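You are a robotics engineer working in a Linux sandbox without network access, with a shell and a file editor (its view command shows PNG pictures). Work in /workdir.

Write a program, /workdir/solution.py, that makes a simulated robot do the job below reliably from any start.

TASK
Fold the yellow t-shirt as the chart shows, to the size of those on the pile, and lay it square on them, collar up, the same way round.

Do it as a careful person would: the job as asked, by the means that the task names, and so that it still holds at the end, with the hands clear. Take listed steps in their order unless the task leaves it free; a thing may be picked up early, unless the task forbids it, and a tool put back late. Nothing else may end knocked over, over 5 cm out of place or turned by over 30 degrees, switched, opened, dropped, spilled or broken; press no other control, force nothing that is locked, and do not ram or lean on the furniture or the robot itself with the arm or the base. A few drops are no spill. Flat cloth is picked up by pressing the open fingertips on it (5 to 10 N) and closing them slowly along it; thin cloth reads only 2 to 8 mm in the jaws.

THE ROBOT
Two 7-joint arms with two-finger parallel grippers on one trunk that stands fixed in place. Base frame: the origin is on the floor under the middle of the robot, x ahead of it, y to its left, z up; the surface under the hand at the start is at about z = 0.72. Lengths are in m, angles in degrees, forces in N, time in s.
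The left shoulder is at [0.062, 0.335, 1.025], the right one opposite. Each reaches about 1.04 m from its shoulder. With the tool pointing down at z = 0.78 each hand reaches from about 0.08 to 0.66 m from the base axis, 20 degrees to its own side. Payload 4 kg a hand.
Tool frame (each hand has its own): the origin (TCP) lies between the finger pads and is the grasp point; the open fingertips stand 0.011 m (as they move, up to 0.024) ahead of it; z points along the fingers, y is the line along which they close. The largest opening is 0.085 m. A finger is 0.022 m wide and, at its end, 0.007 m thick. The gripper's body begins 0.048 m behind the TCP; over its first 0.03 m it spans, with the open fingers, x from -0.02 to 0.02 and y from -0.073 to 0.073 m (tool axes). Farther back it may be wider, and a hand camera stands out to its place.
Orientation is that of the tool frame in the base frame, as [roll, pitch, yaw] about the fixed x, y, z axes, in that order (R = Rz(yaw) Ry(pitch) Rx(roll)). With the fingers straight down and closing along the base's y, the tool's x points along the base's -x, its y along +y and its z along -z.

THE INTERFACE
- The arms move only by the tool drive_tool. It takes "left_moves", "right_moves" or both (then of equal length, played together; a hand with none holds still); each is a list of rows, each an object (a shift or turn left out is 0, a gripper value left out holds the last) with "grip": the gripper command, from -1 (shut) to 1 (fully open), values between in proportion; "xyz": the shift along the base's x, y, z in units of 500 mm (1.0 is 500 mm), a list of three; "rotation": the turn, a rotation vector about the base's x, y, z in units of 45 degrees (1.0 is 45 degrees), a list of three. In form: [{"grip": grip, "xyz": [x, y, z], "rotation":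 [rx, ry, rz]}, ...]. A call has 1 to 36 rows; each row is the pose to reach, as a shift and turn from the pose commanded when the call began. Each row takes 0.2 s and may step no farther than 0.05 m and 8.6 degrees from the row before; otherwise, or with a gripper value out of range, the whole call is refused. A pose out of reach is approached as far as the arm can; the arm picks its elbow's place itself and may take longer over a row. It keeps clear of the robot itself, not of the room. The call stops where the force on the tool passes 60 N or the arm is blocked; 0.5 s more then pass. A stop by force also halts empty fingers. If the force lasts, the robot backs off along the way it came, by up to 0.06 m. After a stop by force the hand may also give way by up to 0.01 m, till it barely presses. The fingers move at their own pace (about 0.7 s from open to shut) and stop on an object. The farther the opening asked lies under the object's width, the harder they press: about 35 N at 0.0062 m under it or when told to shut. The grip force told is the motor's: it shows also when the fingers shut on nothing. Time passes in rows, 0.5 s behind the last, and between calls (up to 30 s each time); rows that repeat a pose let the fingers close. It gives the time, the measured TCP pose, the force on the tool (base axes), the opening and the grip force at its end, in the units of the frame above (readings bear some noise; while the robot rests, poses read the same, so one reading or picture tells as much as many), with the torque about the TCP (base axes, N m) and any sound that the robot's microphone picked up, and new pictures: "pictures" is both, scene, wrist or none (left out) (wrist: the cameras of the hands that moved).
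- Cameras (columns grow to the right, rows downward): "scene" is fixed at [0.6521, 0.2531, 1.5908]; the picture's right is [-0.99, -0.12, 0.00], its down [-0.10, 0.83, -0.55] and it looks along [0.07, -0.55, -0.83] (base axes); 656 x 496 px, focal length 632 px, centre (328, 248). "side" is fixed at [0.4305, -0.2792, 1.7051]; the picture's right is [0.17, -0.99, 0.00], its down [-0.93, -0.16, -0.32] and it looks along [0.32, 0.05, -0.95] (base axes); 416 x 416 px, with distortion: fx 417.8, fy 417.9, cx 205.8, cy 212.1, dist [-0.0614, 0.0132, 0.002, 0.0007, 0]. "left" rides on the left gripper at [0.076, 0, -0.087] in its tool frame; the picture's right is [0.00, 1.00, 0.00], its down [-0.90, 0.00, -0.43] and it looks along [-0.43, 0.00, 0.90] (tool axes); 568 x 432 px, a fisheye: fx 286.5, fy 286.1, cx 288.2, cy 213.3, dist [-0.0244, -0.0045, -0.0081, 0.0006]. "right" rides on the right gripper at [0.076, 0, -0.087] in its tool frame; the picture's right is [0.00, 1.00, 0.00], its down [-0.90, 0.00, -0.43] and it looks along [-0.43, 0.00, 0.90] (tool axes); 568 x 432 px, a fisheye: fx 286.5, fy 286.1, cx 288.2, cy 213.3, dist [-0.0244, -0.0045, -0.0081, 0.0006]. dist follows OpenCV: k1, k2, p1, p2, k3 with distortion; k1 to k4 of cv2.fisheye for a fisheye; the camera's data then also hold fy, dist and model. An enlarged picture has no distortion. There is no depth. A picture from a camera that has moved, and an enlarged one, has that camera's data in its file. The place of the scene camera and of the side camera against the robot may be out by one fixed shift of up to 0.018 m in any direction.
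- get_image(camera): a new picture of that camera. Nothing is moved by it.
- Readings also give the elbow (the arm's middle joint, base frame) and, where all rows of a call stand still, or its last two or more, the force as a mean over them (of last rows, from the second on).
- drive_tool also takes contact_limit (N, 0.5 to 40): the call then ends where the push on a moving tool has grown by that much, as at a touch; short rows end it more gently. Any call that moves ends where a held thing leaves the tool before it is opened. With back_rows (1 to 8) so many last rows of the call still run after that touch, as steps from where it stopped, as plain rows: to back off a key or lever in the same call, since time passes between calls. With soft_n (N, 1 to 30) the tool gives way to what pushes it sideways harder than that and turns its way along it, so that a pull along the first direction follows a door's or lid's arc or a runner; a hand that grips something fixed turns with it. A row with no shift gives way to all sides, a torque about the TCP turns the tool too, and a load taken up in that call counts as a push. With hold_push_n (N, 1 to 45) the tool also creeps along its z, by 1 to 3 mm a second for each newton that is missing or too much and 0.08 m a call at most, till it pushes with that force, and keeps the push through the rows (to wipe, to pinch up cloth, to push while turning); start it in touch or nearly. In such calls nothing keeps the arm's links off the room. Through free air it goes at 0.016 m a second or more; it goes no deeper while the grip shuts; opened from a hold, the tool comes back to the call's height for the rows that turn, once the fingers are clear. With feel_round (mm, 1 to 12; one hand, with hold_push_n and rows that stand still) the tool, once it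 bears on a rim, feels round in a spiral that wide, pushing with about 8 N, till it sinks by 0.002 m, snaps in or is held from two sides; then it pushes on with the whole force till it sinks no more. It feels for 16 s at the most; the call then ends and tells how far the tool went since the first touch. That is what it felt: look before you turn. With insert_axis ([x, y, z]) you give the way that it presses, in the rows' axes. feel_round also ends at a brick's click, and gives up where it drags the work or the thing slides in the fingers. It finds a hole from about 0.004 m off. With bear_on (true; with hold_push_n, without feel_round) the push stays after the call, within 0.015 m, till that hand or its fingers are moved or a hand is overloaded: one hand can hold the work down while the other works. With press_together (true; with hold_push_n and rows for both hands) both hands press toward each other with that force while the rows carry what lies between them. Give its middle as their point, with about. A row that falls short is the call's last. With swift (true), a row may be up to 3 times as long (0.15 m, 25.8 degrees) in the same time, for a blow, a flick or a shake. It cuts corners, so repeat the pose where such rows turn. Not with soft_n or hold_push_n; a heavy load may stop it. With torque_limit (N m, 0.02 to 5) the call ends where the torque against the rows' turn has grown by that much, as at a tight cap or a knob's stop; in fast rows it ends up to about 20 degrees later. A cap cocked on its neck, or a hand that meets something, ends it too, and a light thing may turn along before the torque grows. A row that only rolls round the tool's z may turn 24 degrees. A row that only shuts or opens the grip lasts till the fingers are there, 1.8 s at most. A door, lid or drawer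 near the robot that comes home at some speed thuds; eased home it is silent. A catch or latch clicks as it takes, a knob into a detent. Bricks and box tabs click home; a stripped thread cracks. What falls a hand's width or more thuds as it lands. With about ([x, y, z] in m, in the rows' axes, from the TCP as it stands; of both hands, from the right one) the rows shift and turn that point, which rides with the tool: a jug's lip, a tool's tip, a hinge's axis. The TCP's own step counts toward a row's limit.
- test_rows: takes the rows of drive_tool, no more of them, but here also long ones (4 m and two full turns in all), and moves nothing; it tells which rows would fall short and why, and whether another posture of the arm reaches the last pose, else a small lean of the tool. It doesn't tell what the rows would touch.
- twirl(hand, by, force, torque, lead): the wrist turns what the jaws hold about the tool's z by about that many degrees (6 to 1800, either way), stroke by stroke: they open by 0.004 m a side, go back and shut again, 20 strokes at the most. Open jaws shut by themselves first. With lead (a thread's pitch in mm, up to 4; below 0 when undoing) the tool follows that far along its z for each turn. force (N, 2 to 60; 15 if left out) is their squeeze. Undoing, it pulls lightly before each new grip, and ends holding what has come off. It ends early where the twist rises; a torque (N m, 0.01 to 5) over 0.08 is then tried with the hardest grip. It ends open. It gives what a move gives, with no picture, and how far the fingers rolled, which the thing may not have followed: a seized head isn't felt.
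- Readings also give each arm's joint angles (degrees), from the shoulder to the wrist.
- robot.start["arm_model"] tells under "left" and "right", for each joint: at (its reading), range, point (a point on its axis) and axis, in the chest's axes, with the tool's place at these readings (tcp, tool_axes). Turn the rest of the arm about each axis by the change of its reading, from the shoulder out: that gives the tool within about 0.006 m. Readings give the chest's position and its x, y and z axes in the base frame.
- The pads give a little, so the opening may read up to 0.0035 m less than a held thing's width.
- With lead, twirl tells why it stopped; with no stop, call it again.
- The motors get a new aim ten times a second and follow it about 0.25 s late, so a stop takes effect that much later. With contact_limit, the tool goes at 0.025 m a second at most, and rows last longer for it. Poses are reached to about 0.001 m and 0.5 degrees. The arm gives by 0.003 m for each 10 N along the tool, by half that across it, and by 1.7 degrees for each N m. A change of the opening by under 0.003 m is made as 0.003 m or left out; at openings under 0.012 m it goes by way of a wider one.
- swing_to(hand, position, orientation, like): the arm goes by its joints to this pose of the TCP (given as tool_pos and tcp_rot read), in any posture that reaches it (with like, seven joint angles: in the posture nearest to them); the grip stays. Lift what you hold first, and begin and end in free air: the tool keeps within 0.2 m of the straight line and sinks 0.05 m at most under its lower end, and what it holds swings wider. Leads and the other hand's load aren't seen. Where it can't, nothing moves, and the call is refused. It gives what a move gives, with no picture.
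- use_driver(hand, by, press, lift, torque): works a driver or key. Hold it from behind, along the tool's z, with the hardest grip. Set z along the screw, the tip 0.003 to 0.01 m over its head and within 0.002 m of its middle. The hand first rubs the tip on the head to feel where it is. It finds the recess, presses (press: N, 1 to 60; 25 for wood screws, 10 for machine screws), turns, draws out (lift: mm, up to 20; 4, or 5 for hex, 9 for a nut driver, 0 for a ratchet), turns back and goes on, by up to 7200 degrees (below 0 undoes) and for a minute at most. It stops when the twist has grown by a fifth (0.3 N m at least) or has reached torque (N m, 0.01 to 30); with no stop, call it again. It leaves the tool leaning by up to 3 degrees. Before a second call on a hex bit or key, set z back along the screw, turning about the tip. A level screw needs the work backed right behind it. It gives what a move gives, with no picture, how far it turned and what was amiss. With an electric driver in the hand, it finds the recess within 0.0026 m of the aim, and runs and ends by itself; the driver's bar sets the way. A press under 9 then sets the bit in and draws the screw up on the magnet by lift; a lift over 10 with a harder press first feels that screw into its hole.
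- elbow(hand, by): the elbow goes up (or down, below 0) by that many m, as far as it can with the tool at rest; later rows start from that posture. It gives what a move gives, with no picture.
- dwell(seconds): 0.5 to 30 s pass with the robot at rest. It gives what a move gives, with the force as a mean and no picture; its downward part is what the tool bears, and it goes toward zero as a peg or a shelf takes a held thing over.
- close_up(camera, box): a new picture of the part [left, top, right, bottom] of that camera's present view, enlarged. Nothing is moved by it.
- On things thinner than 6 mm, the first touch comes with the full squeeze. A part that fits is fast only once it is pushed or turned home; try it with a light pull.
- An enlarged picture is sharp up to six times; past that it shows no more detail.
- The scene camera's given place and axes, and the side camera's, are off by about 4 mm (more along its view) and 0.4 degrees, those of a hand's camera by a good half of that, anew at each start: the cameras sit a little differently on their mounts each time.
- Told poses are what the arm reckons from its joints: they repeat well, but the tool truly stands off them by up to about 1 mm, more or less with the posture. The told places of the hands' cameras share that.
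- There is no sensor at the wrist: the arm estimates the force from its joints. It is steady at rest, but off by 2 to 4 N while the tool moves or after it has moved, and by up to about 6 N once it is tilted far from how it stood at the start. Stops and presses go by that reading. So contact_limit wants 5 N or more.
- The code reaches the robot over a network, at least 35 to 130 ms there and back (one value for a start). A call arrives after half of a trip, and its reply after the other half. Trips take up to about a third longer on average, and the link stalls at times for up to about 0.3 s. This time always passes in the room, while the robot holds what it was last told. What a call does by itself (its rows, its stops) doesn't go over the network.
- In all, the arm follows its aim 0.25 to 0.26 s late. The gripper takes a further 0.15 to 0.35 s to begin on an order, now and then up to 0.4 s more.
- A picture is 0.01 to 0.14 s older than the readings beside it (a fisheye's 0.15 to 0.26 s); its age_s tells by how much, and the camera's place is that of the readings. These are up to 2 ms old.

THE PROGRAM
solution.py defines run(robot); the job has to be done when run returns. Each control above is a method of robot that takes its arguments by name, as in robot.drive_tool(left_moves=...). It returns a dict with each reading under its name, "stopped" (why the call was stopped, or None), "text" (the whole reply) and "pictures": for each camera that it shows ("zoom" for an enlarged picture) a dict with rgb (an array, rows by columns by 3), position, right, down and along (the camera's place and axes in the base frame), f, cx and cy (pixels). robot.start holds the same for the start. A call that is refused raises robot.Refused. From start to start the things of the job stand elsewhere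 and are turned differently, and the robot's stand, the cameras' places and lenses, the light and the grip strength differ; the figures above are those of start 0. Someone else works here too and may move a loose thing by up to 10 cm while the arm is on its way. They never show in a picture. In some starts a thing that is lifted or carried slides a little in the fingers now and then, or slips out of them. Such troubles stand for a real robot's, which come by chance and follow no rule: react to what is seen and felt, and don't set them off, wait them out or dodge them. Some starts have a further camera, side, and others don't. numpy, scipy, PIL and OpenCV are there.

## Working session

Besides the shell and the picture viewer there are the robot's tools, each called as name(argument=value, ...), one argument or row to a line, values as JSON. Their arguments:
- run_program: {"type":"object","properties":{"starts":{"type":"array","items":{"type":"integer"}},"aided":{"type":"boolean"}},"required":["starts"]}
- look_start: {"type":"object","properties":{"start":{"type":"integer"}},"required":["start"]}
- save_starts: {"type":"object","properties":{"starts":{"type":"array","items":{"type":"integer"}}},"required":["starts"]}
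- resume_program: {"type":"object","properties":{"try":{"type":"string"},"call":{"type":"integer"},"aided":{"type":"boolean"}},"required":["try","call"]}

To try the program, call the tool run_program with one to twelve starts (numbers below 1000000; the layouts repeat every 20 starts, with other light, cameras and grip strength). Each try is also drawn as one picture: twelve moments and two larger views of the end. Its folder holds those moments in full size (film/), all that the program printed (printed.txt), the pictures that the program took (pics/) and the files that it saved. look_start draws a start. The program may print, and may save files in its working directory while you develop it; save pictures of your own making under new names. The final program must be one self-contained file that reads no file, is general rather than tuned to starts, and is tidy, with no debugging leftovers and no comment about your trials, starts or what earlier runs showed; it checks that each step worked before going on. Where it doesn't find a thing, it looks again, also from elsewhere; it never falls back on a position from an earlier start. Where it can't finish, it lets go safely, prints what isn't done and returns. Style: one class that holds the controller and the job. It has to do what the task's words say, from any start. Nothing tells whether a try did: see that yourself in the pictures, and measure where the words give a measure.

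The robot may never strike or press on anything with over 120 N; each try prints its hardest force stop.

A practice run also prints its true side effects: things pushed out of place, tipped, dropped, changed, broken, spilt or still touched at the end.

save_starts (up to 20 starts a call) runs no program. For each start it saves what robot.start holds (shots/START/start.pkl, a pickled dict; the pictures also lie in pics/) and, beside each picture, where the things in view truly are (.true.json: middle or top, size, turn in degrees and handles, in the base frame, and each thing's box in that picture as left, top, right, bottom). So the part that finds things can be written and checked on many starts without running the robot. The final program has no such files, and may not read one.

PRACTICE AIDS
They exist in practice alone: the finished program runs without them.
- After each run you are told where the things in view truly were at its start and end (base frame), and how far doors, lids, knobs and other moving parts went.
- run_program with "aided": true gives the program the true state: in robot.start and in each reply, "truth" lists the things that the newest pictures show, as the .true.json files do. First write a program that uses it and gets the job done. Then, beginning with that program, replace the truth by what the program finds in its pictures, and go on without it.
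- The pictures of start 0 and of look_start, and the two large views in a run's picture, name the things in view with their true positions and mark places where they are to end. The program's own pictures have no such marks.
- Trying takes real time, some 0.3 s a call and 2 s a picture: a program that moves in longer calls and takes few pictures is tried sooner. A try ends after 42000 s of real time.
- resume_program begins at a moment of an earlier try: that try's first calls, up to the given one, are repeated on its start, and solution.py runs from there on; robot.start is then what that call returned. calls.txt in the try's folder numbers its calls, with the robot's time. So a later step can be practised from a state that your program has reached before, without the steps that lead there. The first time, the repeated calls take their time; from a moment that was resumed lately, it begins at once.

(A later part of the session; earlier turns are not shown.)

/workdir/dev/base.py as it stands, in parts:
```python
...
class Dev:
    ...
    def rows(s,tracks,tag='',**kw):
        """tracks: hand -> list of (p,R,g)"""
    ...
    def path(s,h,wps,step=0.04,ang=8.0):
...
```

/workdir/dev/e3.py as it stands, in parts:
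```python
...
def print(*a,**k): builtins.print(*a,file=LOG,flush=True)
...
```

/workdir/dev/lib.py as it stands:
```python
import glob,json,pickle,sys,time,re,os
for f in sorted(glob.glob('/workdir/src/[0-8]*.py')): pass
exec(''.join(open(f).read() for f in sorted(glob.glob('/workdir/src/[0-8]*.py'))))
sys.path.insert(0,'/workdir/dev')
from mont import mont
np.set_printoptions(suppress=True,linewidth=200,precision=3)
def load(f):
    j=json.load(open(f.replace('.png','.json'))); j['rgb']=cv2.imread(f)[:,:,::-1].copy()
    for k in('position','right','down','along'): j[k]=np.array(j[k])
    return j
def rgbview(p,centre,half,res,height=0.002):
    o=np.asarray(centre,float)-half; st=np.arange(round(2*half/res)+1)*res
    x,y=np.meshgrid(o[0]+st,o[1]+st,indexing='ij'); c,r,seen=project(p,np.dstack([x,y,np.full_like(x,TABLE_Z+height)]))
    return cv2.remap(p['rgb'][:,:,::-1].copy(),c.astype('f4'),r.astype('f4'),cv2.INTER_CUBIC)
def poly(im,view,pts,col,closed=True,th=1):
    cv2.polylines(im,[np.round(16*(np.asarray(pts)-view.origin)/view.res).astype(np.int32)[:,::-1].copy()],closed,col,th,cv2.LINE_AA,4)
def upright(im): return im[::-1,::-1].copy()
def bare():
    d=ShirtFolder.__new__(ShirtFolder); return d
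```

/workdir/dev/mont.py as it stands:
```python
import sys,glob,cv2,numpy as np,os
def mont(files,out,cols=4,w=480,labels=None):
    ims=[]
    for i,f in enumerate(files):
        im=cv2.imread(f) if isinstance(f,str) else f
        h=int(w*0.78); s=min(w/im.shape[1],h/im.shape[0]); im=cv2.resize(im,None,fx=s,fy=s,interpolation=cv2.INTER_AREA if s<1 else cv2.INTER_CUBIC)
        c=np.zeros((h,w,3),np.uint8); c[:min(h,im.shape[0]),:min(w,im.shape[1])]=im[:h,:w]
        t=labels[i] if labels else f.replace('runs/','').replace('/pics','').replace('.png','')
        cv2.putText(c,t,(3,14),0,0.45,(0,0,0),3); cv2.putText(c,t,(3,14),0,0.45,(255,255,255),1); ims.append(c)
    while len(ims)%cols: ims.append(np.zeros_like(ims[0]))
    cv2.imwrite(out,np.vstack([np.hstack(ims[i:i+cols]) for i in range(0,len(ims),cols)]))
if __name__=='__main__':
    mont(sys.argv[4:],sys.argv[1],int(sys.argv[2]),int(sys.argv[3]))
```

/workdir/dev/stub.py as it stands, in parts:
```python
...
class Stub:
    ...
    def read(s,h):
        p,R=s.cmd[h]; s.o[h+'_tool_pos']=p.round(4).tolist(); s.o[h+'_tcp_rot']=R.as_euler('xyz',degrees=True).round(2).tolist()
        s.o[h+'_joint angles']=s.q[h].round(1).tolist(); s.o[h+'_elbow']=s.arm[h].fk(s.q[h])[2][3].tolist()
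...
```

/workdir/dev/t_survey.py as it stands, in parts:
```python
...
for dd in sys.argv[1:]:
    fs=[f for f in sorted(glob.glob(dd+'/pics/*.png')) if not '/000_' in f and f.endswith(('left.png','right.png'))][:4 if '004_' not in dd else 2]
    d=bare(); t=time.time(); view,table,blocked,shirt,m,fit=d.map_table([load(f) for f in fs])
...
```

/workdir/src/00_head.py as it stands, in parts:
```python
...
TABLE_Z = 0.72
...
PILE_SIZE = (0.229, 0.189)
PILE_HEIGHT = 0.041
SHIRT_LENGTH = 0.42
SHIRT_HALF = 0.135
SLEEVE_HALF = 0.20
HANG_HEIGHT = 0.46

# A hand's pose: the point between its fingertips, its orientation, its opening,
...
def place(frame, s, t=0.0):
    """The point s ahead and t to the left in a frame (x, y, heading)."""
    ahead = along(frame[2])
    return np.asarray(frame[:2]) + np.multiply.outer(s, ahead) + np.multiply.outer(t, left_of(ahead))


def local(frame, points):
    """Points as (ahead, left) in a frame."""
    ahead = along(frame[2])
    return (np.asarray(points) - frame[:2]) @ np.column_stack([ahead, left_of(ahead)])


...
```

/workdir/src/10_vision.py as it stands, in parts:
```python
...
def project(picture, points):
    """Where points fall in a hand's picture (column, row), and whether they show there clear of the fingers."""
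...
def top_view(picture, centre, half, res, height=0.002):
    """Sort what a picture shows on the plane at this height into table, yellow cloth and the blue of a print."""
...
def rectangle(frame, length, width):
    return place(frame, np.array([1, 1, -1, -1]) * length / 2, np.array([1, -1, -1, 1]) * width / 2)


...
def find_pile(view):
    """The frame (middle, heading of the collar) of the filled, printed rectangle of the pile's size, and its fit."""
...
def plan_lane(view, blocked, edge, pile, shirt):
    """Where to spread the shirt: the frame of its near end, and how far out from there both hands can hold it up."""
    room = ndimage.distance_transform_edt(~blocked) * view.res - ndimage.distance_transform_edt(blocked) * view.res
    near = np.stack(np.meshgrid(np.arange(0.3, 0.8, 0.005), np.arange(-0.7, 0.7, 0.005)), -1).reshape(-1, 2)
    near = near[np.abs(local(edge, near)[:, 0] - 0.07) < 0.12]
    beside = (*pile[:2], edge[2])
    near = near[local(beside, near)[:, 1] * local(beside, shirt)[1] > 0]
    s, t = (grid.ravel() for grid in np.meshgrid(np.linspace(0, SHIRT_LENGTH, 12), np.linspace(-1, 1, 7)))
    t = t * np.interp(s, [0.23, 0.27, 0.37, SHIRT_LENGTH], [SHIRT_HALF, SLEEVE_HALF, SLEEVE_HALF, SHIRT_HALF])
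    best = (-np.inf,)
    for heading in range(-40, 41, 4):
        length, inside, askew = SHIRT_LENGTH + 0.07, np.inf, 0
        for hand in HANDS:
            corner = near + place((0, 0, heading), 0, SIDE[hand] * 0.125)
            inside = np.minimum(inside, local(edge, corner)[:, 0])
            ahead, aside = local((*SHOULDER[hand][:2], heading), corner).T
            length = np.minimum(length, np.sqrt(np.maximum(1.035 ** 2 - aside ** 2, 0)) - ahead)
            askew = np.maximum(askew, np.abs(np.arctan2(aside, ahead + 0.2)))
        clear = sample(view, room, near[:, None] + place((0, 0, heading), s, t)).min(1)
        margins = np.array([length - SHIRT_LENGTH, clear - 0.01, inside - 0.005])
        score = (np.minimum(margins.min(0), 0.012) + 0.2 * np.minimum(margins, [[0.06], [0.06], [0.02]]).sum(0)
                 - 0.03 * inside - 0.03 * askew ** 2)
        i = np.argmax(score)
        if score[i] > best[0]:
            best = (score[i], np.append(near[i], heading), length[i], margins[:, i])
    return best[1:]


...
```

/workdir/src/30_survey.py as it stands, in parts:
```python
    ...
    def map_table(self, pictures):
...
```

```bash
cd /workdir; cat > dev/seq.py <<'EOF'
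import sys; sys.path.insert(0,'/workdir/dev')
from lib import *
def laneview(p,L,res=0.0018,s0=-0.12,s1=0.50,half=0.29,height=0.006):
    s=np.arange(s1,s0,-res); t=np.arange(half,-half,-res); S,T=np.meshgrid(s,t,indexing='ij'); P=place(L,S,T)
    c,r,seen=project(p,np.dstack([P,np.full(S.shape,TABLE_Z+height)]))
    im=cv2.remap(p['rgb'][:,:,::-1].copy(),c.astype('f4'),r.astype('f4'),cv2.INTER_CUBIC)
    px=lambda q:(int(round((half-local(L,q)[1])/res)),int(round((s1-local(L,q)[0])/res)))
    return im,px
if __name__=='__main__':
    run=sys.argv[1]; rows=[]
    for n in sys.argv[2:]:
        D=f'/workdir/runs/{run}_start{n}'; L,notes=pickle.load(open(D+'/notes.pkl','rb'))
        F=sorted(f for f in glob.glob(D+'/pics/*.png') if '000_' not in f and 'zoom' not in f)[4:]; ims=[]
        for i,f in enumerate(F[:7]):
            if i==0 and len(F)>1 and '-all' not in sys.argv: continue
            im,px=laneview(load(f),L); im=np.clip(im*1.25,0,255).astype('u1')
            if i<len(notes):
                for q in notes[i][1:]: cv2.circle(im,px(q),4,(0,0,255),1)
            cv2.putText(im,f'{n} after {notes[i-1][0]}',(3,14),0,0.5,(0,0,0),1); ims.append(im)
        while len(ims)<6: ims.append(ims[0]*0)
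        rows.append(np.hstack(ims[:6]))
    cv2.imwrite('/tmp/a.png',np.vstack(rows))
EOF
python3 dev/seq.py 010 0 2 11 14; cp /tmp/a.png /tmp/b.png;  python3 dev/seq.py 010 1 12 18 19; for n in 0 2 11 14 1 12 18 19; do echo == $n; grep -E "TRUTH|HALF|SETB|END" runs/010_start$n/log.txt | cut -c1-40 | tr '\n' '|' | sed 's/TRUTH//g; s/own[^|]*//g'; echo; done
```

```text
== 0
HALF 0.131| H open 0.69 top 0.754 |HALF 0.113| F45 open 0.74 top 0.755 |HALF 0.144| F30 open 0.66 top 0.746 |HALF 0.150| F45 open 0.73 top 0.748 |SETBACK the right hand does not reach [0| D30 open 0.71 top 0.748 |SETBACK the right hand does not reach [0| D30 open 0.71 top 0.748 |SETBACK the right hand does not reach [0| D30 open 0.72 top 0.748 |END area 0.1013|
== 2
HALF 0.125| H open 0.62 top 0.764 |HALF 0.133| F45 open 0.63 top 0.749 |HALF 0.131| F30 open 0.63 top 0.763 |HALF 0.133| F45 open 0.66 top 0.752 |HALF 0.139| N45 open 0.73 top 0.749 |END area 0.1078|
== 11
HALF 0.131| H open 0.58 top 0.76 |HALF 0.194| F45 open 0.53 top 0.756 |HALF 0.101| F30 open 0.62 top 0.76 |HALF 0.111| F45 open 0.48 top 0.751 | D30 open 0.71 top 0.748 |END area 0.1055|
== 14
HALF 0.125| H open 0.57 top 0.761 |HALF 0.122| F45 open 0.69 top 0.753 |HALF 0.139| F30 open 0.68 top 0.749 |SETBACK the fingers shut on nothing| F45 open 0.68 top 0.748 |SETBACK the fingers shut on nothing| F45 open 0.68 top 0.748 |HALF 0.131| F45 open 0.68 top 0.763 |HALF 0.131| N45 open 0.74 top 0.757 |END area 0.1084|
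== 1
HALF 0.132| H open 0.68 top 0.761 |HALF 0.136| F45 open 0.69 top 0.755 |HALF 0.142| N45 open 0.71 top 0.762 |HALF 0.106| F30 open 0.71 top 0.766 |HALF 0.139| F45 open 0.68 top 0.759 |END area 0.1011|
== 12
HALF 0.129| H open 0.52 top 0.754 |HALF 0.093| F45 open 0.68 top 0.76 |HALF 0.103| N45 open 0.67 top 0.767 |HALF 0.102| N45 open 0.62 top 0.757 |HALF 0.106| F30 open 0.75 top 0.758 |END area 0.1093|
== 18
HALF 0.131| H open 0.63 top 0.761 |HALF 0.127| N30 open 0.73 top 0.751 |HALF 0.120| F45 open 0.77 top 0.755 |HALF 0.132| N45 open 0.8 top 0.762 |HALF 0.137| N45 open 0.83 top 0.75 |END area 0.1241|
== 19
HALF 0.128| H open 0.65 top 0.757 |HALF 0.103| F45 open 0.58 top 0.761 |HALF 0.194| F50 open 0.7 top 0.736 |HALF 0.156| F45 open 0.88 top 0.747 |HALF 0.149| N45 open 0.87 top 0.752 |END area 0.1311|
```

View /tmp/b.png

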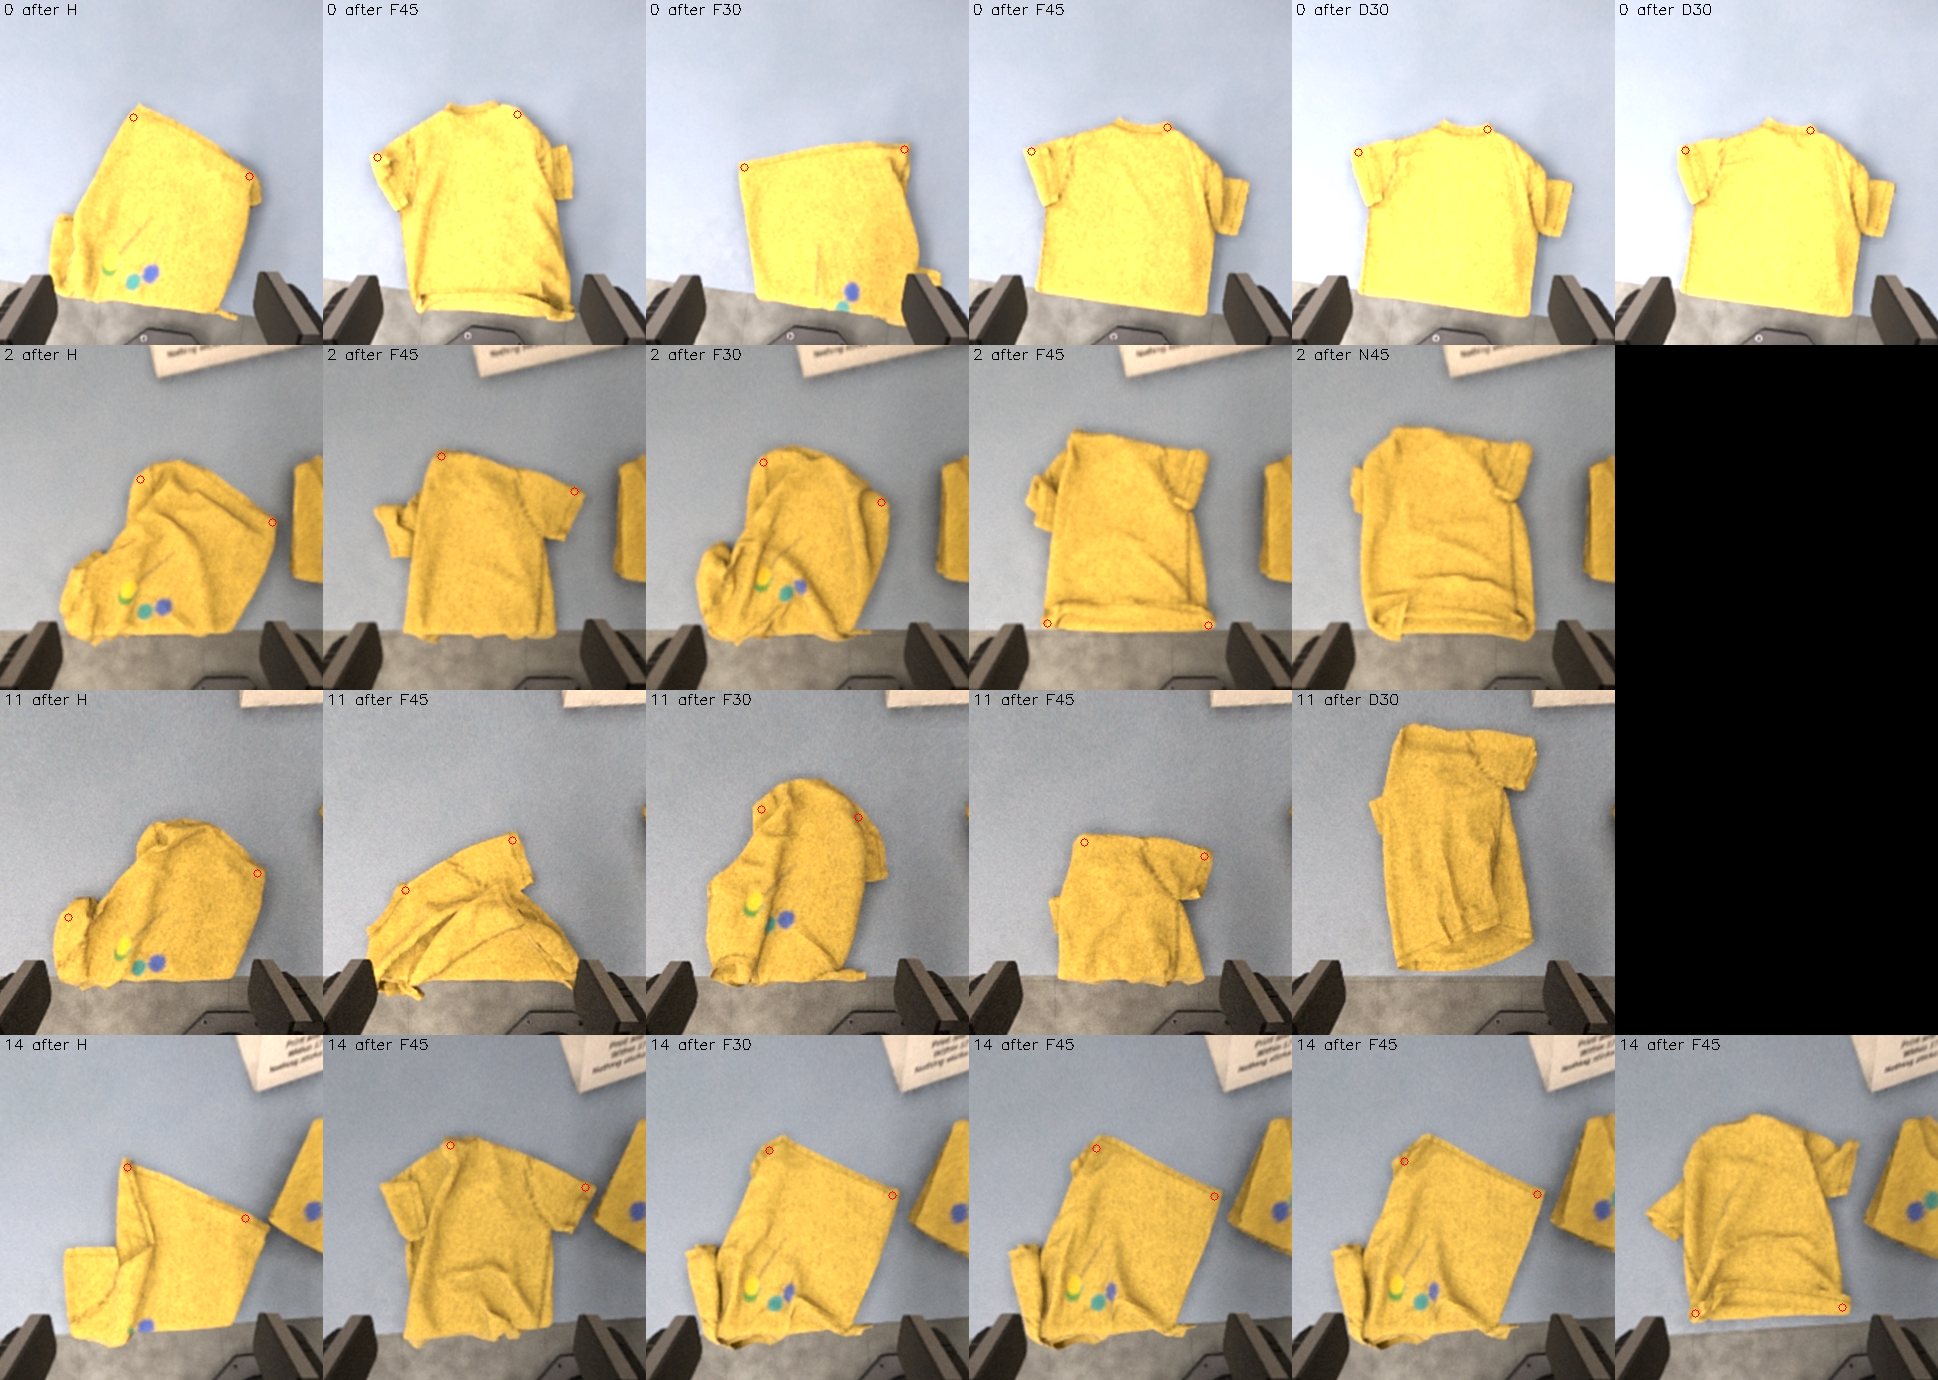

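View /tmp/a.png

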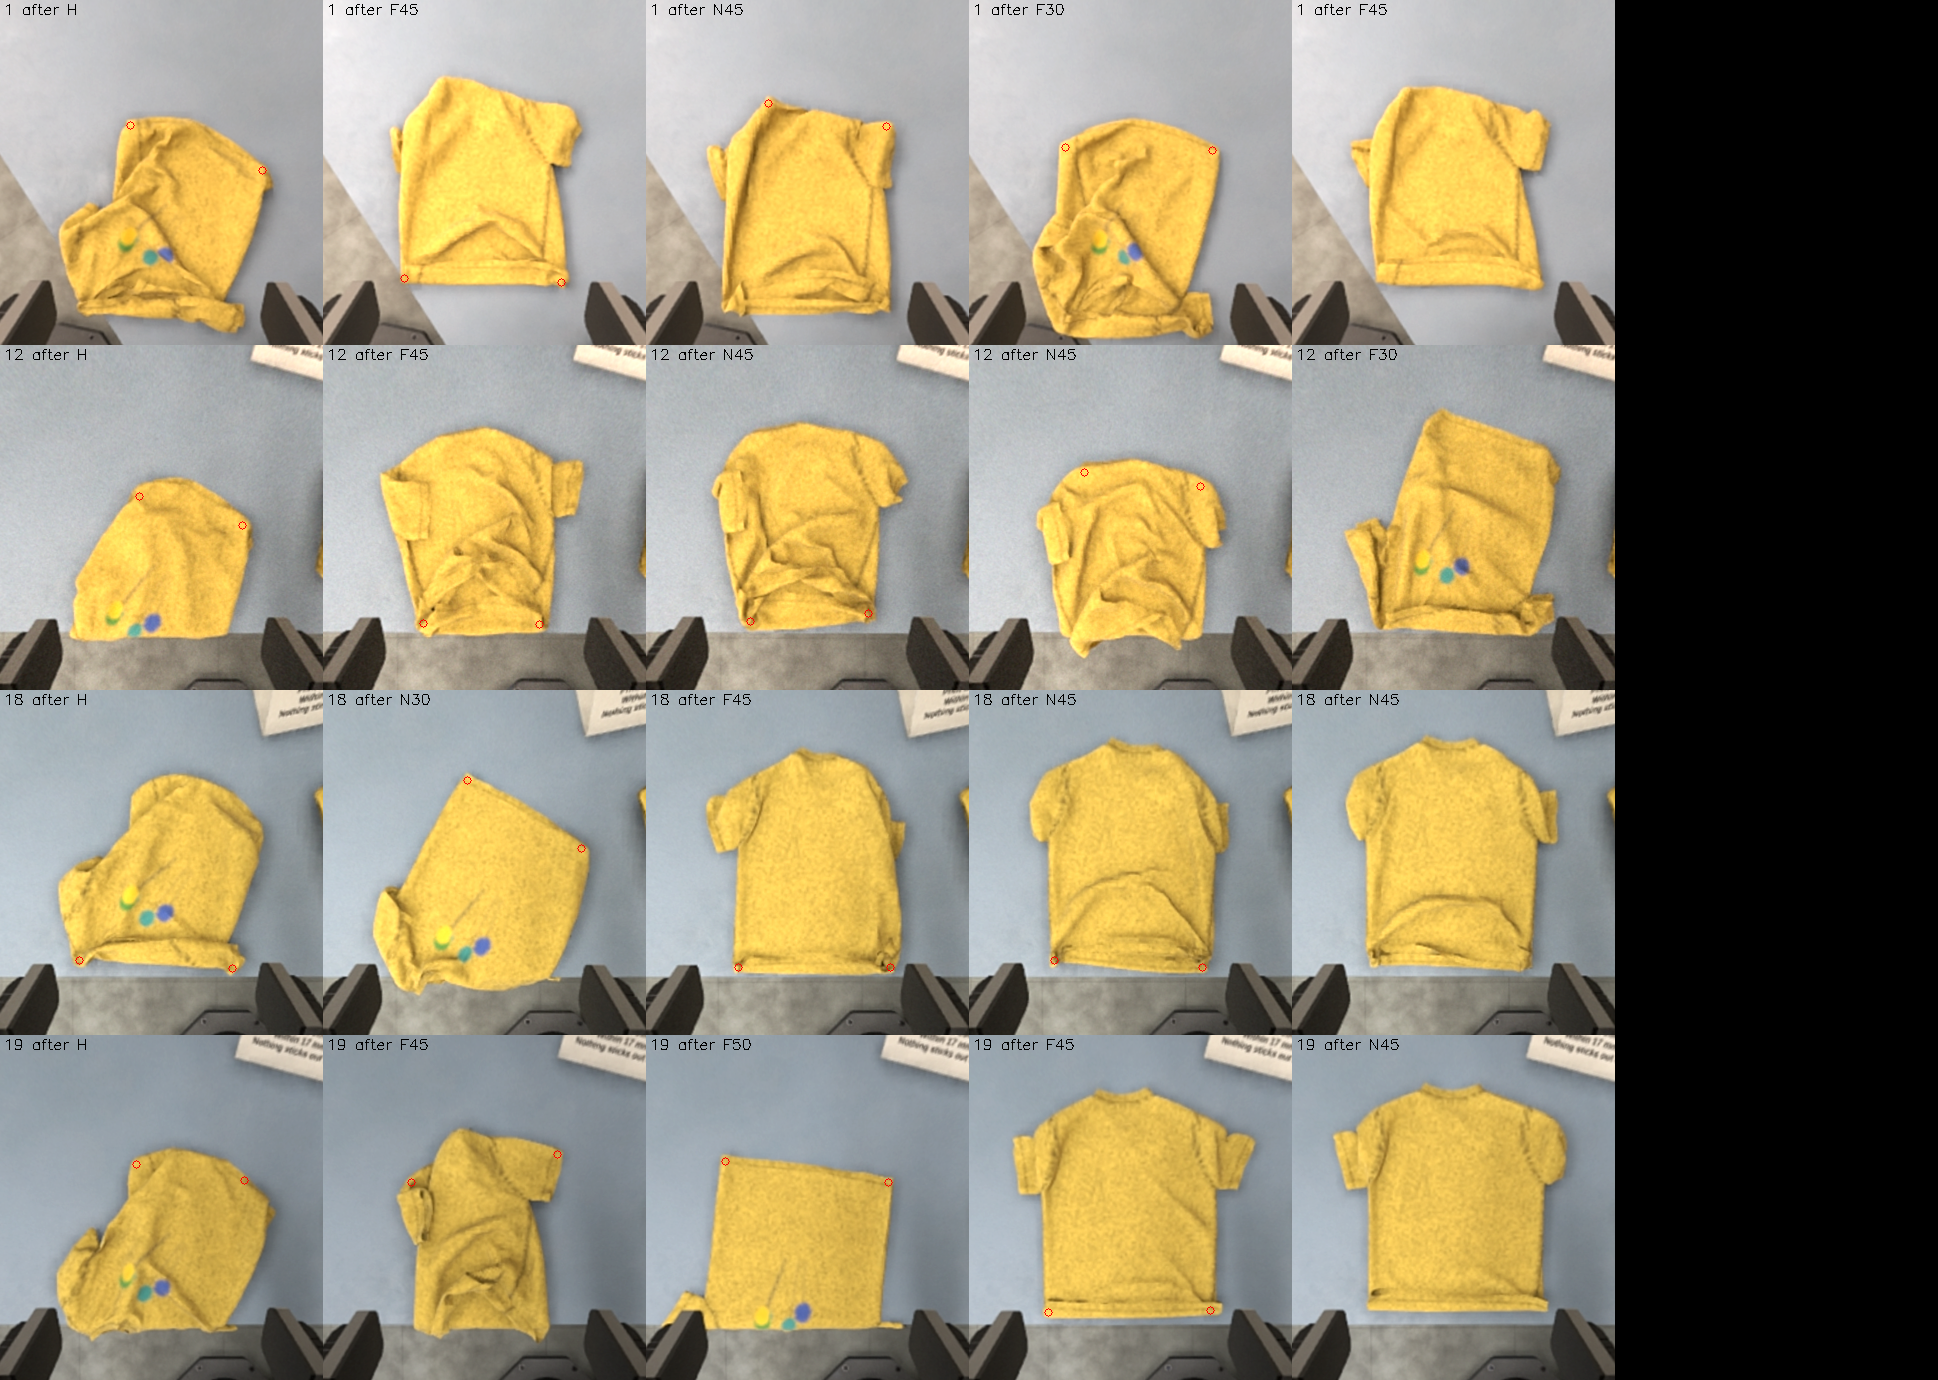

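```bash
cd /workdir && cat > /tmp/t2.py <<'EOF'
import sys; sys.path.insert(0,'/workdir/dev')
from seq import *
ims=[]
for n,k in((19,-2),(19,-1),(0,-1)):
    D=f'/workdir/runs/010_start{n}'; L,notes=pickle.load(open(D+'/notes.pkl','rb'))
    f=sorted(glob.glob(D+'/pics/*zoom.png'))[k]; p=load(f); print(f,p['rgb'].shape,p['f'])
    im,px=laneview(p,L,0.0007,-0.04,0.46,0.23,0.004); im=np.clip(im*1.2,0,255).astype('u1')
    for s in np.arange(0,0.45,0.05):
        for t in np.arange(-0.2,0.21,0.05): cv2.circle(im,px(place(L,s,t)),1,(255,0,0),-1)
    ims.append(im)
cv2.imwrite('/tmp/a.png',np.hstack(ims))
EOF
python3 /tmp/t2.py; grep -A12 "STEP F45" runs/010_start19/log.txt | tail -26 | cut -c1-210; tail -22 runs/010_start19/calls.txt | cut -c1-80
```

```text
/workdir/runs/010_start19/pics/063_zoom.png (568, 568, 3) 429.9
/workdir/runs/010_start19/pics/075_zoom.png (568, 568, 3) 429.9
/workdir/runs/010_start0/pics/078_zoom.png (568, 568, 3) 429.9
pinch 12r 16s t=53 L(.773,.307,.752) F(1,1,-0) w39.6 J(-6,65,-16,51,12,56,23) e0.38 R(.744,.110,.756) F(-2,1,2) w40.4 J(38,72,7,36,4,53,-28) e-0.09
pinch 9r 71s t=56 L(.771,.306,.724) F(1,-1,0) w3.6 J(-6,67,-16,52,12,54,23) e0.38 R(.742,.111,.725) F(-2,2,5) w2.0 J(38,73,7,37,4,50,-28) e-0.08
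hold_up 13r 90s t=59 L(.754,.346,1.190) F(0,2,-2) w3.6 J(-28,27,-31,61,-4,54,26) e0.43 R(.754,.174,1.191) F(1,1,1) w2.0 J(45,47,10,28,11,57,-23) e-0.12
hold_up 3r 51s t=61 L(.755,.368,1.190) F(1,-2,-2) w3.2 J(-31,28,-32,60,-6,56,30) e0.44 R(.753,.151,1.190) F(-2,4,1) w2.0 J(43,44,9,32,10,56,-21) e-0.13
  !! ['(.755,.460,1.188)', '(.755,.060,1.188)'] stopped in row 1 (left hand): the force on the tool changed by as much as was asked; the commanded pose now lies on the row's line, as far along as the tool got |
HALF 0.103
shake 10r 131s t=66 L(.755,.354,1.207) F(2,1,-3) w3.2 J(-28,28,-31,57,-3,58,26) e0.43 R(.757,.165,1.207) F(-1,1,2) w2.0 J(45,45,11,31,12,55,-24) e-0.12
lay_down 32r 194s t=74 L(.420,.365,.766) F(1,-2,-1) w30.0 J(-13,31,-8,126,8,20,18) e0.38 R(.421,.155,.769) F(-0,1,1) w30.0 J(72,47,18,94,4,24,-45) e-0.04
look_from 11r 37s t=77 L(.548,.263,1.138) F(1,-0,-2) w85.2 J(-1,5,-14,89,8,60,-15) e0.34 R(.568,-.142,1.040) F(-3,-0,2) w85.2 J(27,25,10,75,-4,71,4) e-0.25
TRUTH F45 open 0.58 top 0.761 own ['(.008,-.053)', '(-.056,.081)', '(.214,.113)', '(.292,-.134)'] neck (.314,.035)
STEP F50 (.235,.132) (.286,-.131) area 0.0833
pinch 13r 22s t=81 L(.740,.394,.753) F(1,1,-1) w40.0 J(-12,59,-12,62,10,49,10) e0.41 R(.793,.127,.757) F(-1,2,1) w40.0 J(34,73,8,37,-8,41,2) e-0.11
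--
STEP F45 (.274,.149) (.235,-.146) area 0.0912
pinch 13r 11s t=113 L(.778,.408,.753) F(1,2,-2) w40.4 J(-16,68,-22,46,17,61,29) e0.44 R(.740,.115,.756) F(-0,2,2) w40.0 J(42,72,22,37,-14,53,-20) e-0.06
pinch 9r 66s t=116 L(.779,.408,.723) F(0,-2,3) w3.2 J(-16,70,-22,46,17,59,29) e0.45 R(.740,.116,.726) F(-3,3,3) w2.4 J(42,74,21,38,-14,49,-20) e-0.06
hold_up 13r 80s t=120 L(.755,.396,1.190) F(2,1,-3) w2.8 J(-36,31,-39,58,-1,57,28) e0.46 R(.755,.124,1.187) F(-2,1,2) w2.4 J(44,46,25,27,-8,64,-13) e-0.12
hold_up 2r 47s t=122 L(.755,.422,1.187) F(3,-3,-2) w2.8 J(-40,33,-42,56,-0,59,31) e0.48 R(.754,.098,1.187) F(-1,6,2) w2.8 J(43,42,23,33,-9,62,-10) e-0.14
  !! ['(.755,.460,1.188)', '(.755,.060,1.188)'] stopped in row 2 (left hand): the force on the tool changed by as much as was asked; the commanded pose now lies on the row's line, as far along as the tool got |
HALF 0.156
shake 10r 101s t=127 L(.754,.407,1.210) F(2,1,-2) w2.8 J(-36,31,-40,53,2,62,27) e0.46 R(.755,.113,1.209) F(-3,2,3) w2.4 J(44,44,25,28,-7,64,-13) e-0.13
lay_down 29r 137s t=134 L(.485,.418,.768) F(-1,0,0) w29.6 J(-28,36,-17,117,14,20,22) e0.45 R(.486,.102,.770) F(-0,2,1) w29.6 J(65,46,21,96,-10,22,-24) e-0.05
look_from 10r 13s t=138 L(.547,.263,1.139) F(1,1,-3) w84.8 J(-11,6,-25,88,11,60,-17) e0.34 R(.567,-.144,1.041) F(-3,2,-1) w85.2 J(34,25,22,75,-10,72,8) e-0.23
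TRUTH F45 open 0.88 top 0.747 own ['(.018,-.155)', '(.019,.146)', '(.315,.196)', '(.312,-.213)'] neck (.391,.012)
STEP N45 (.006,-.144) (.001,.148) area 0.1313
pinch 12r 13s t=142 L(.506,.410,.753) F(1,1,-1) w40.0 J(-24,40,-16,110,18,26,14) e0.44 R(.511,.113,.754) F(-2,1,2) w39.6 J(56,54,17,76,-13,44,-16) e-0.05
33 105.3 s drive_tool
34 108.9 s drive_tool
35 109.0 s get_image
36 109.2 s close_up
37 113.1 s drive_tool
38 116.0 s drive_tool
39 120.0 s drive_tool
40 122.2 s drive_tool
41 127.1 s drive_tool
42 134.3 s drive_tool
43 137.8 s drive_tool
44 137.9 s get_image
45 138.0 s close_up
46 141.8 s drive_tool
47 144.7 s drive_tool
48 148.5 s drive_tool
49 150.6 s drive_tool
50 155.4 s drive_tool
51 162.1 s drive_tool
52 165.5 s drive_tool
53 165.6 s get_image
54 165.7 s close_up
```

View /tmp/a.png

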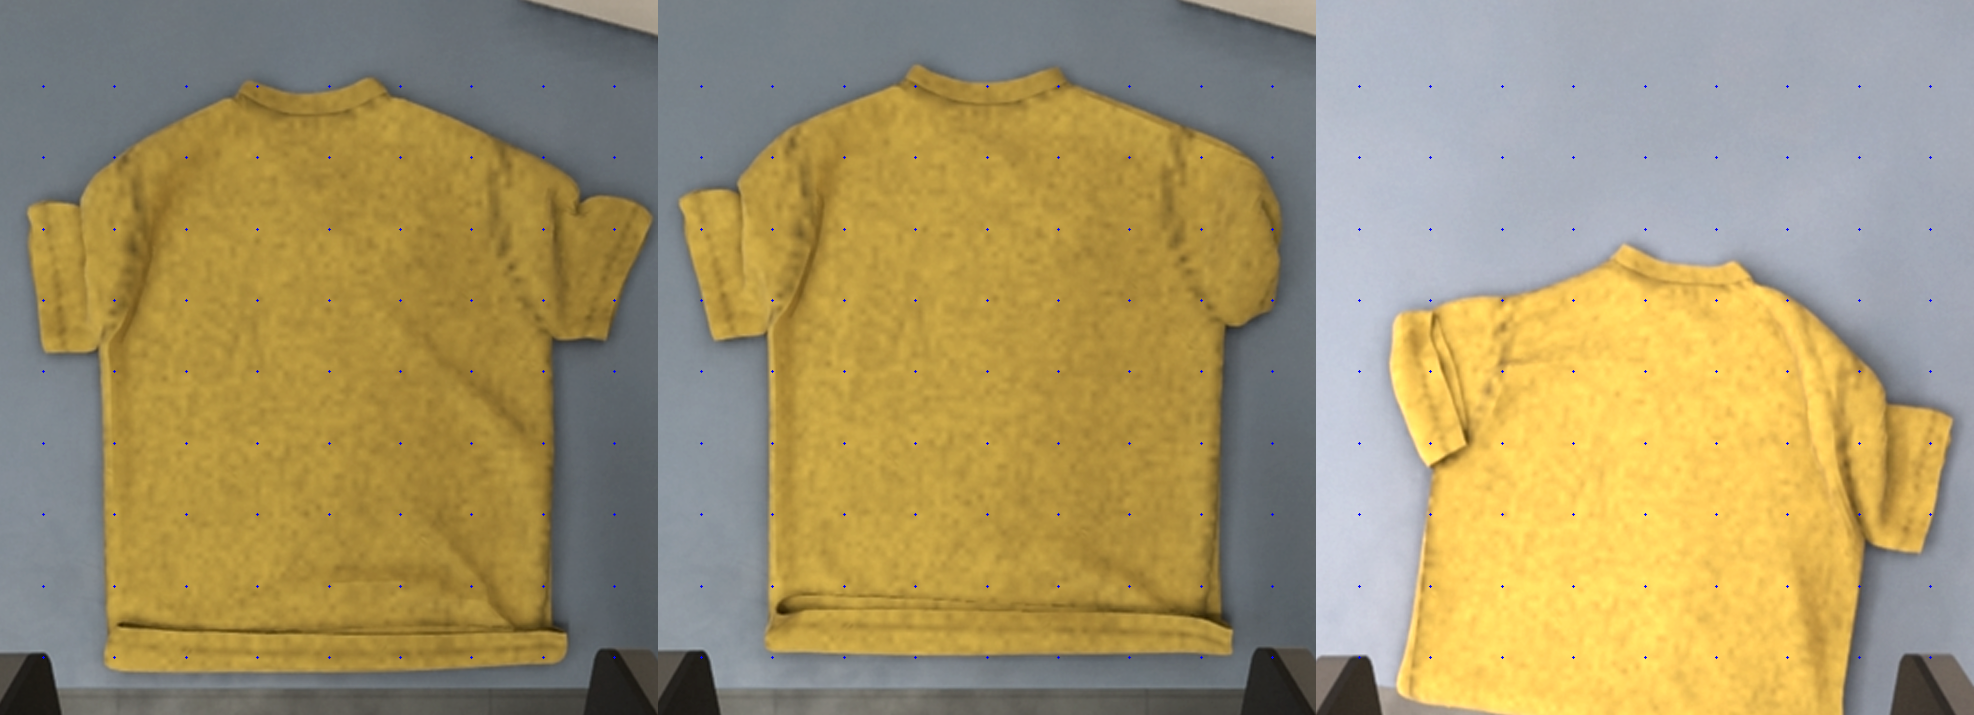

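```bash
cd /workdir && grep -E "STEP|pinch|SETB" runs/010_start14/log.txt | cut -c1-190; python3 - <<'EOF'
import sys; sys.path.insert(0,'/workdir/dev')
from lib import *
for f in sorted(glob.glob('/workdir/runs/010_start14/pics/*.png')):
    if 'zoom' in f or 'scene' in f or 'side' in f: continue
    p=load(f); print(f[-13:],find_pile(top_view(p,(0.7,0.1),0.3,0.003,PILE_HEIGHT)))
EOF
```

```text
STEP H (.087,.143) (.240,-.028) area 0.0344
pinch 14r 35s t=23 L(.602,.522,.752) F(0,-1,1) w40.0 J(-29,48,-12,89,8,34,19) e0.49 R(.743,.340,.759) F(-0,-1,1) w40.4 J(52,80,16,38,7,10,-27) e-0.01
pinch 9r 195s t=26 L(.602,.521,.725) F(0,-2,5) w6.0 J(-29,51,-12,90,8,31,20) e0.50 R(.742,.340,.732) F(-1,-2,3) w6.4 J(53,82,18,38,6,8,-28) e-0.00
STEP F45 (.263,.061) (.170,-.151) area 0.0757
pinch 12r 22s t=47 L(.771,.430,.754) F(-1,-1,0) w40.4 J(-19,69,-25,42,17,65,48) e0.46 R(.665,.220,.756) F(-1,-2,-1) w40.0 J(66,79,50,37,-20,53,-55) e0.05
pinch 9r 92s t=50 L(.772,.427,.725) F(-2,-3,6) w4.0 J(-19,72,-24,43,16,62,49) e0.47 R(.664,.223,.729) F(0,-2,1) w2.0 J(67,81,49,38,-20,50,-57) e0.05
STEP F30 (.303,.061) (.226,-.182) area 0.0972
pinch 13r 17s t=71 L(.811,.427,.754) F(-0,0,2) w40.0 J(-21,72,-29,38,14,61,50) e0.48 R(.720,.187,.760) F(-0,-1,3) w39.6 J(62,80,57,37,-33,51,-43) e0.03
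pinch 9r 82s t=74 L(.811,.425,.726) F(-0,-0,4) w3.6 J(-21,75,-28,38,14,59,51) e0.48 R(.718,.188,.729) F(-2,-2,6) w3.6 J(63,83,59,38,-36,49,-44) e0.04
STEP F45 (.292,.068) (.211,-.153) area 0.0928
pinch 13r 9s t=93 L(.801,.436,.753) F(-0,-1,0) w40.0 J(-21,72,-28,37,15,64,52) e0.48 R(.707,.215,.758) F(-1,-3,0) w39.6 J(69,84,61,38,-23,47,-60) e0.06
pinch 9r 62s t=96 L(.801,.433,.726) F(-1,-1,4) w4.8 J(-21,75,-28,37,15,62,53) e0.48 R(.705,.218,.734) F(-2,-5,6) w0.0 J(69,86,60,39,-23,44,-60) e0.06
SETBACK the fingers shut on nothing
STEP F45 (.296,.062) (.211,-.151) area 0.0925
pinch 13r 11s t=106 L(.805,.426,.752) F(-0,-1,1) w40.0 J(-20,73,-27,36,14,64,52) e0.47 R(.704,.221,.754) F(-2,-3,-2) w40.0 J(71,86,64,40,-26,44,-60) e0.06
pinch 9r 68s t=108 L(.804,.426,.725) F(-1,-1,3) w4.4 J(-20,75,-27,36,14,62,53) e0.48 R(.706,.218,.735) F(-0,-4,6) w0.0 J(70,88,64,39,-25,44,-62) e0.06
SETBACK the fingers shut on nothing
STEP F45 (.273,.088) (.213,-.151) area 0.0929
pinch 13r 13s t=119 L(.785,.454,.752) F(-2,-1,0) w40.0 J(-20,72,-25,35,17,69,46) e0.47 R(.706,.221,.752) F(0,-2,-1) w39.6 J(64,80,50,39,-22,44,-48) e0.04
pinch 9r 62s t=121 L(.783,.453,.725) F(-3,-1,3) w5.2 J(-20,74,-25,36,17,66,46) e0.47 R(.707,.220,.731) F(3,-2,3) w2.3 J(65,81,50,41,-22,41,-49) e0.04
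STEP N45 (.010,-.118) (-.000,.145) area 0.1008
pinch 12r 35s t=141 L(.515,.533,.753) F(-2,-2,0) w40.0 J(-42,44,-20,104,14,28,38) e0.53 R(.509,.264,.754) F(-1,-2,0) w40.4 J(67,74,46,36,-40,71,-25) e0.04
pinch 9r 72s t=143 L(.514,.530,.725) F(-4,-2,5) w6.8 J(-42,47,-19,104,15,26,38) e0.54 R(.506,.268,.724) F(1,0,1) w4.4 J(67,76,45,37,-40,68,-24) e0.04
/000_left.png (None, 0.0)
000_right.png (None, 0.0)
/005_left.png (None, 0.0)
006_right.png (array([  0.698,   0.059, -32.32 ]), np.float64(0.590673565864563))
/008_left.png (None, 0.0)
009_right.png (array([  0.692,   0.056, -31.808]), np.float64(0.4263491928577423))
/011_left.png (array([  0.678,   0.085, -30.197]), np.float64(0.5266750454902649))
/021_left.png (array([  0.679,   0.083, -29.991]), np.float64(0.45575079321861267))
/032_left.png (array([  0.703,   0.06 , -24.754]), np.float64(0.4533429741859436))
/043_left.png (array([  0.681,   0.085, -26.887]), np.float64(0.5741146206855774))
/051_left.png (array([  0.694,   0.087, -24.25 ]), np.float64(0.6084503531455994))
/059_left.png (array([  0.692,   0.092, -21.644]), np.float64(0.6107458472251892))
/069_left.png (array([  0.711,   0.1  , -25.231]), np.float64(0.6129269599914551))
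/079_left.png (array([  0.713,   0.099, -25.228]), np.float64(0.607853353023529))
```

```bash
cd /workdir && python3 - <<'EOF'
p='src/00_head.py'; s=open(p).read()
s=s.replace("""SHIRT_LENGTH = 0.42
SHIRT_HALF = 0.135
SLEEVE_HALF = 0.20
HANG_HEIGHT = 0.46
""","""SHIRT_LENGTH = 0.447
SHIRT_HALF = 0.155
SLEEVE_HALF = 0.22
HANG_HEIGHT = 0.48
# The left half of the flat shirt's body, as (from the hem, from the middle): hem, armpit, shoulder, collar.
BODY = np.array([(0, 0), (0, SHIRT_HALF), (0.262, SHIRT_HALF), (0.398, 0.13), (0.432, 0.055), (SHIRT_LENGTH, 0.045), (0.436, 0)])
""")
open(p,'w').write(s)
p='src/10_vision.py'; s=open(p).read()
s=s.replace("t = t * np.interp(s, [0.23, 0.27, 0.37, SHIRT_LENGTH], [SHIRT_HALF, SLEEVE_HALF, SLEEVE_HALF, SHIRT_HALF])","t = t * np.interp(s, [0.0, 0.18, 0.36, SHIRT_LENGTH], [SHIRT_HALF, SLEEVE_HALF, SLEEVE_HALF, 0.1])")
s=s.replace("SIDE[hand] * 0.125)","SIDE[hand] * 0.15)")
s=s.replace("SHIRT_LENGTH + 0.07, np.inf, 0","SHIRT_LENGTH + 0.05, np.inf, 0")
s=s.replace("margins = np.array([length - SHIRT_LENGTH, clear - 0.01, inside - 0.005])","margins = np.array([length - SHIRT_LENGTH, clear - 0.01, inside + 0.01])")
s=s.replace("[[0.06], [0.06], [0.02]]","[[0.05], [0.07], [0.03]]")
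s=s.replace("range(-40, 41, 4)","range(-44, 41, 4)")
open(p,'w').write(s)
EOF
cat > /tmp/t3.py <<'EOF'
import sys; sys.path.insert(0,'/workdir/dev')
from lib import *
ims=[]
for n in (0,1,2,3,9,11,12,13,14,15,16,18,19):
    D=f'/workdir/runs/009_start{n}' if n else '/workdir/runs/010_start0'
    P=sorted(f for f in glob.glob(D+'/pics/*.png') if '000_' not in f and 'zoom' not in f)[:4]
    d=bare(); view,table,blocked,shirt,m,fit=d.map_table([load(f) for f in P]); print(n,d.lane,'%.3f'%d.lane_length,m,d.pile)
    if n in(2,9,14,15,16,3):
        im=np.zeros(table.shape+(3,),'u1'); im[table]=90; im[blocked]=(0,0,120); im[shirt]=(0,200,200)
        B=np.vstack([BODY,BODY[::-1]*[1,-1]]); poly(im,view,place(d.lane,*B.T),(0,255,0)); poly(im,view,place(d.lane,np.array([.33,.33]),np.array([.25,-.25])),(0,255,0)); poly(im,view,rectangle(d.pile,*PILE_SIZE),(255,255,255)); ims.append(upright(im[120:400,40:460]))
mont(ims,'/tmp/a.png',3,560,['3','2','9','14','15','16'])
EOF
python3 /tmp/t3.py
```

```text
0 [0.51 0.04 4.  ] 0.497 [0.05  0.076 0.031] [  0.674  -0.435 -15.566]
1 [ 0.575 -0.285 12.   ] 0.495 [0.048 0.074 0.018] [  0.383  -0.508 -28.838]
2 [ 0.535  0.315 -4.   ] 0.462 [0.015 0.007 0.007] [ 0.719 -0.039 -4.835]
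3 [ 0.615 -0.415 24.   ] 0.458 [0.011 0.012 0.031] [  0.504  -0.539 -40.765]
9 [  0.615   0.665 -36.   ] 0.464 [0.017 0.027 0.015] [ 0.699  0.086 18.994]
11 [0.5   0.315 0.   ] 0.469 [0.022 0.068 0.029] [ 0.694 -0.114 19.816]
12 [ 0.545  0.3   -4.   ] 0.459 [0.012 0.071 0.014] [ 0.697 -0.112 -7.701]
13 [ 0.61  -0.235 12.   ] 0.463 [0.016 0.062 0.012] [  0.448  -0.5   -55.931]
14 [  0.545   0.51  -20.   ] 0.482 [0.035 0.016 0.03 ] [  0.672   0.076 -32.921]
15 [ 0.495  0.45  -8.   ] 0.455 [0.008 0.012 0.008] [  0.716   0.062 -16.063]
16 [  0.495   0.515 -12.   ] 0.445 [-0.002 -0.005 -0.007] [0.71  0.126 0.477]
18 [0.485 0.335 0.   ] 0.473 [0.026 0.07  0.014] [ 0.741 -0.091 14.987]
19 [0.49 0.28 0.  ] 0.497 [0.05  0.055 0.016] [ 0.637 -0.139  1.67 ]
```

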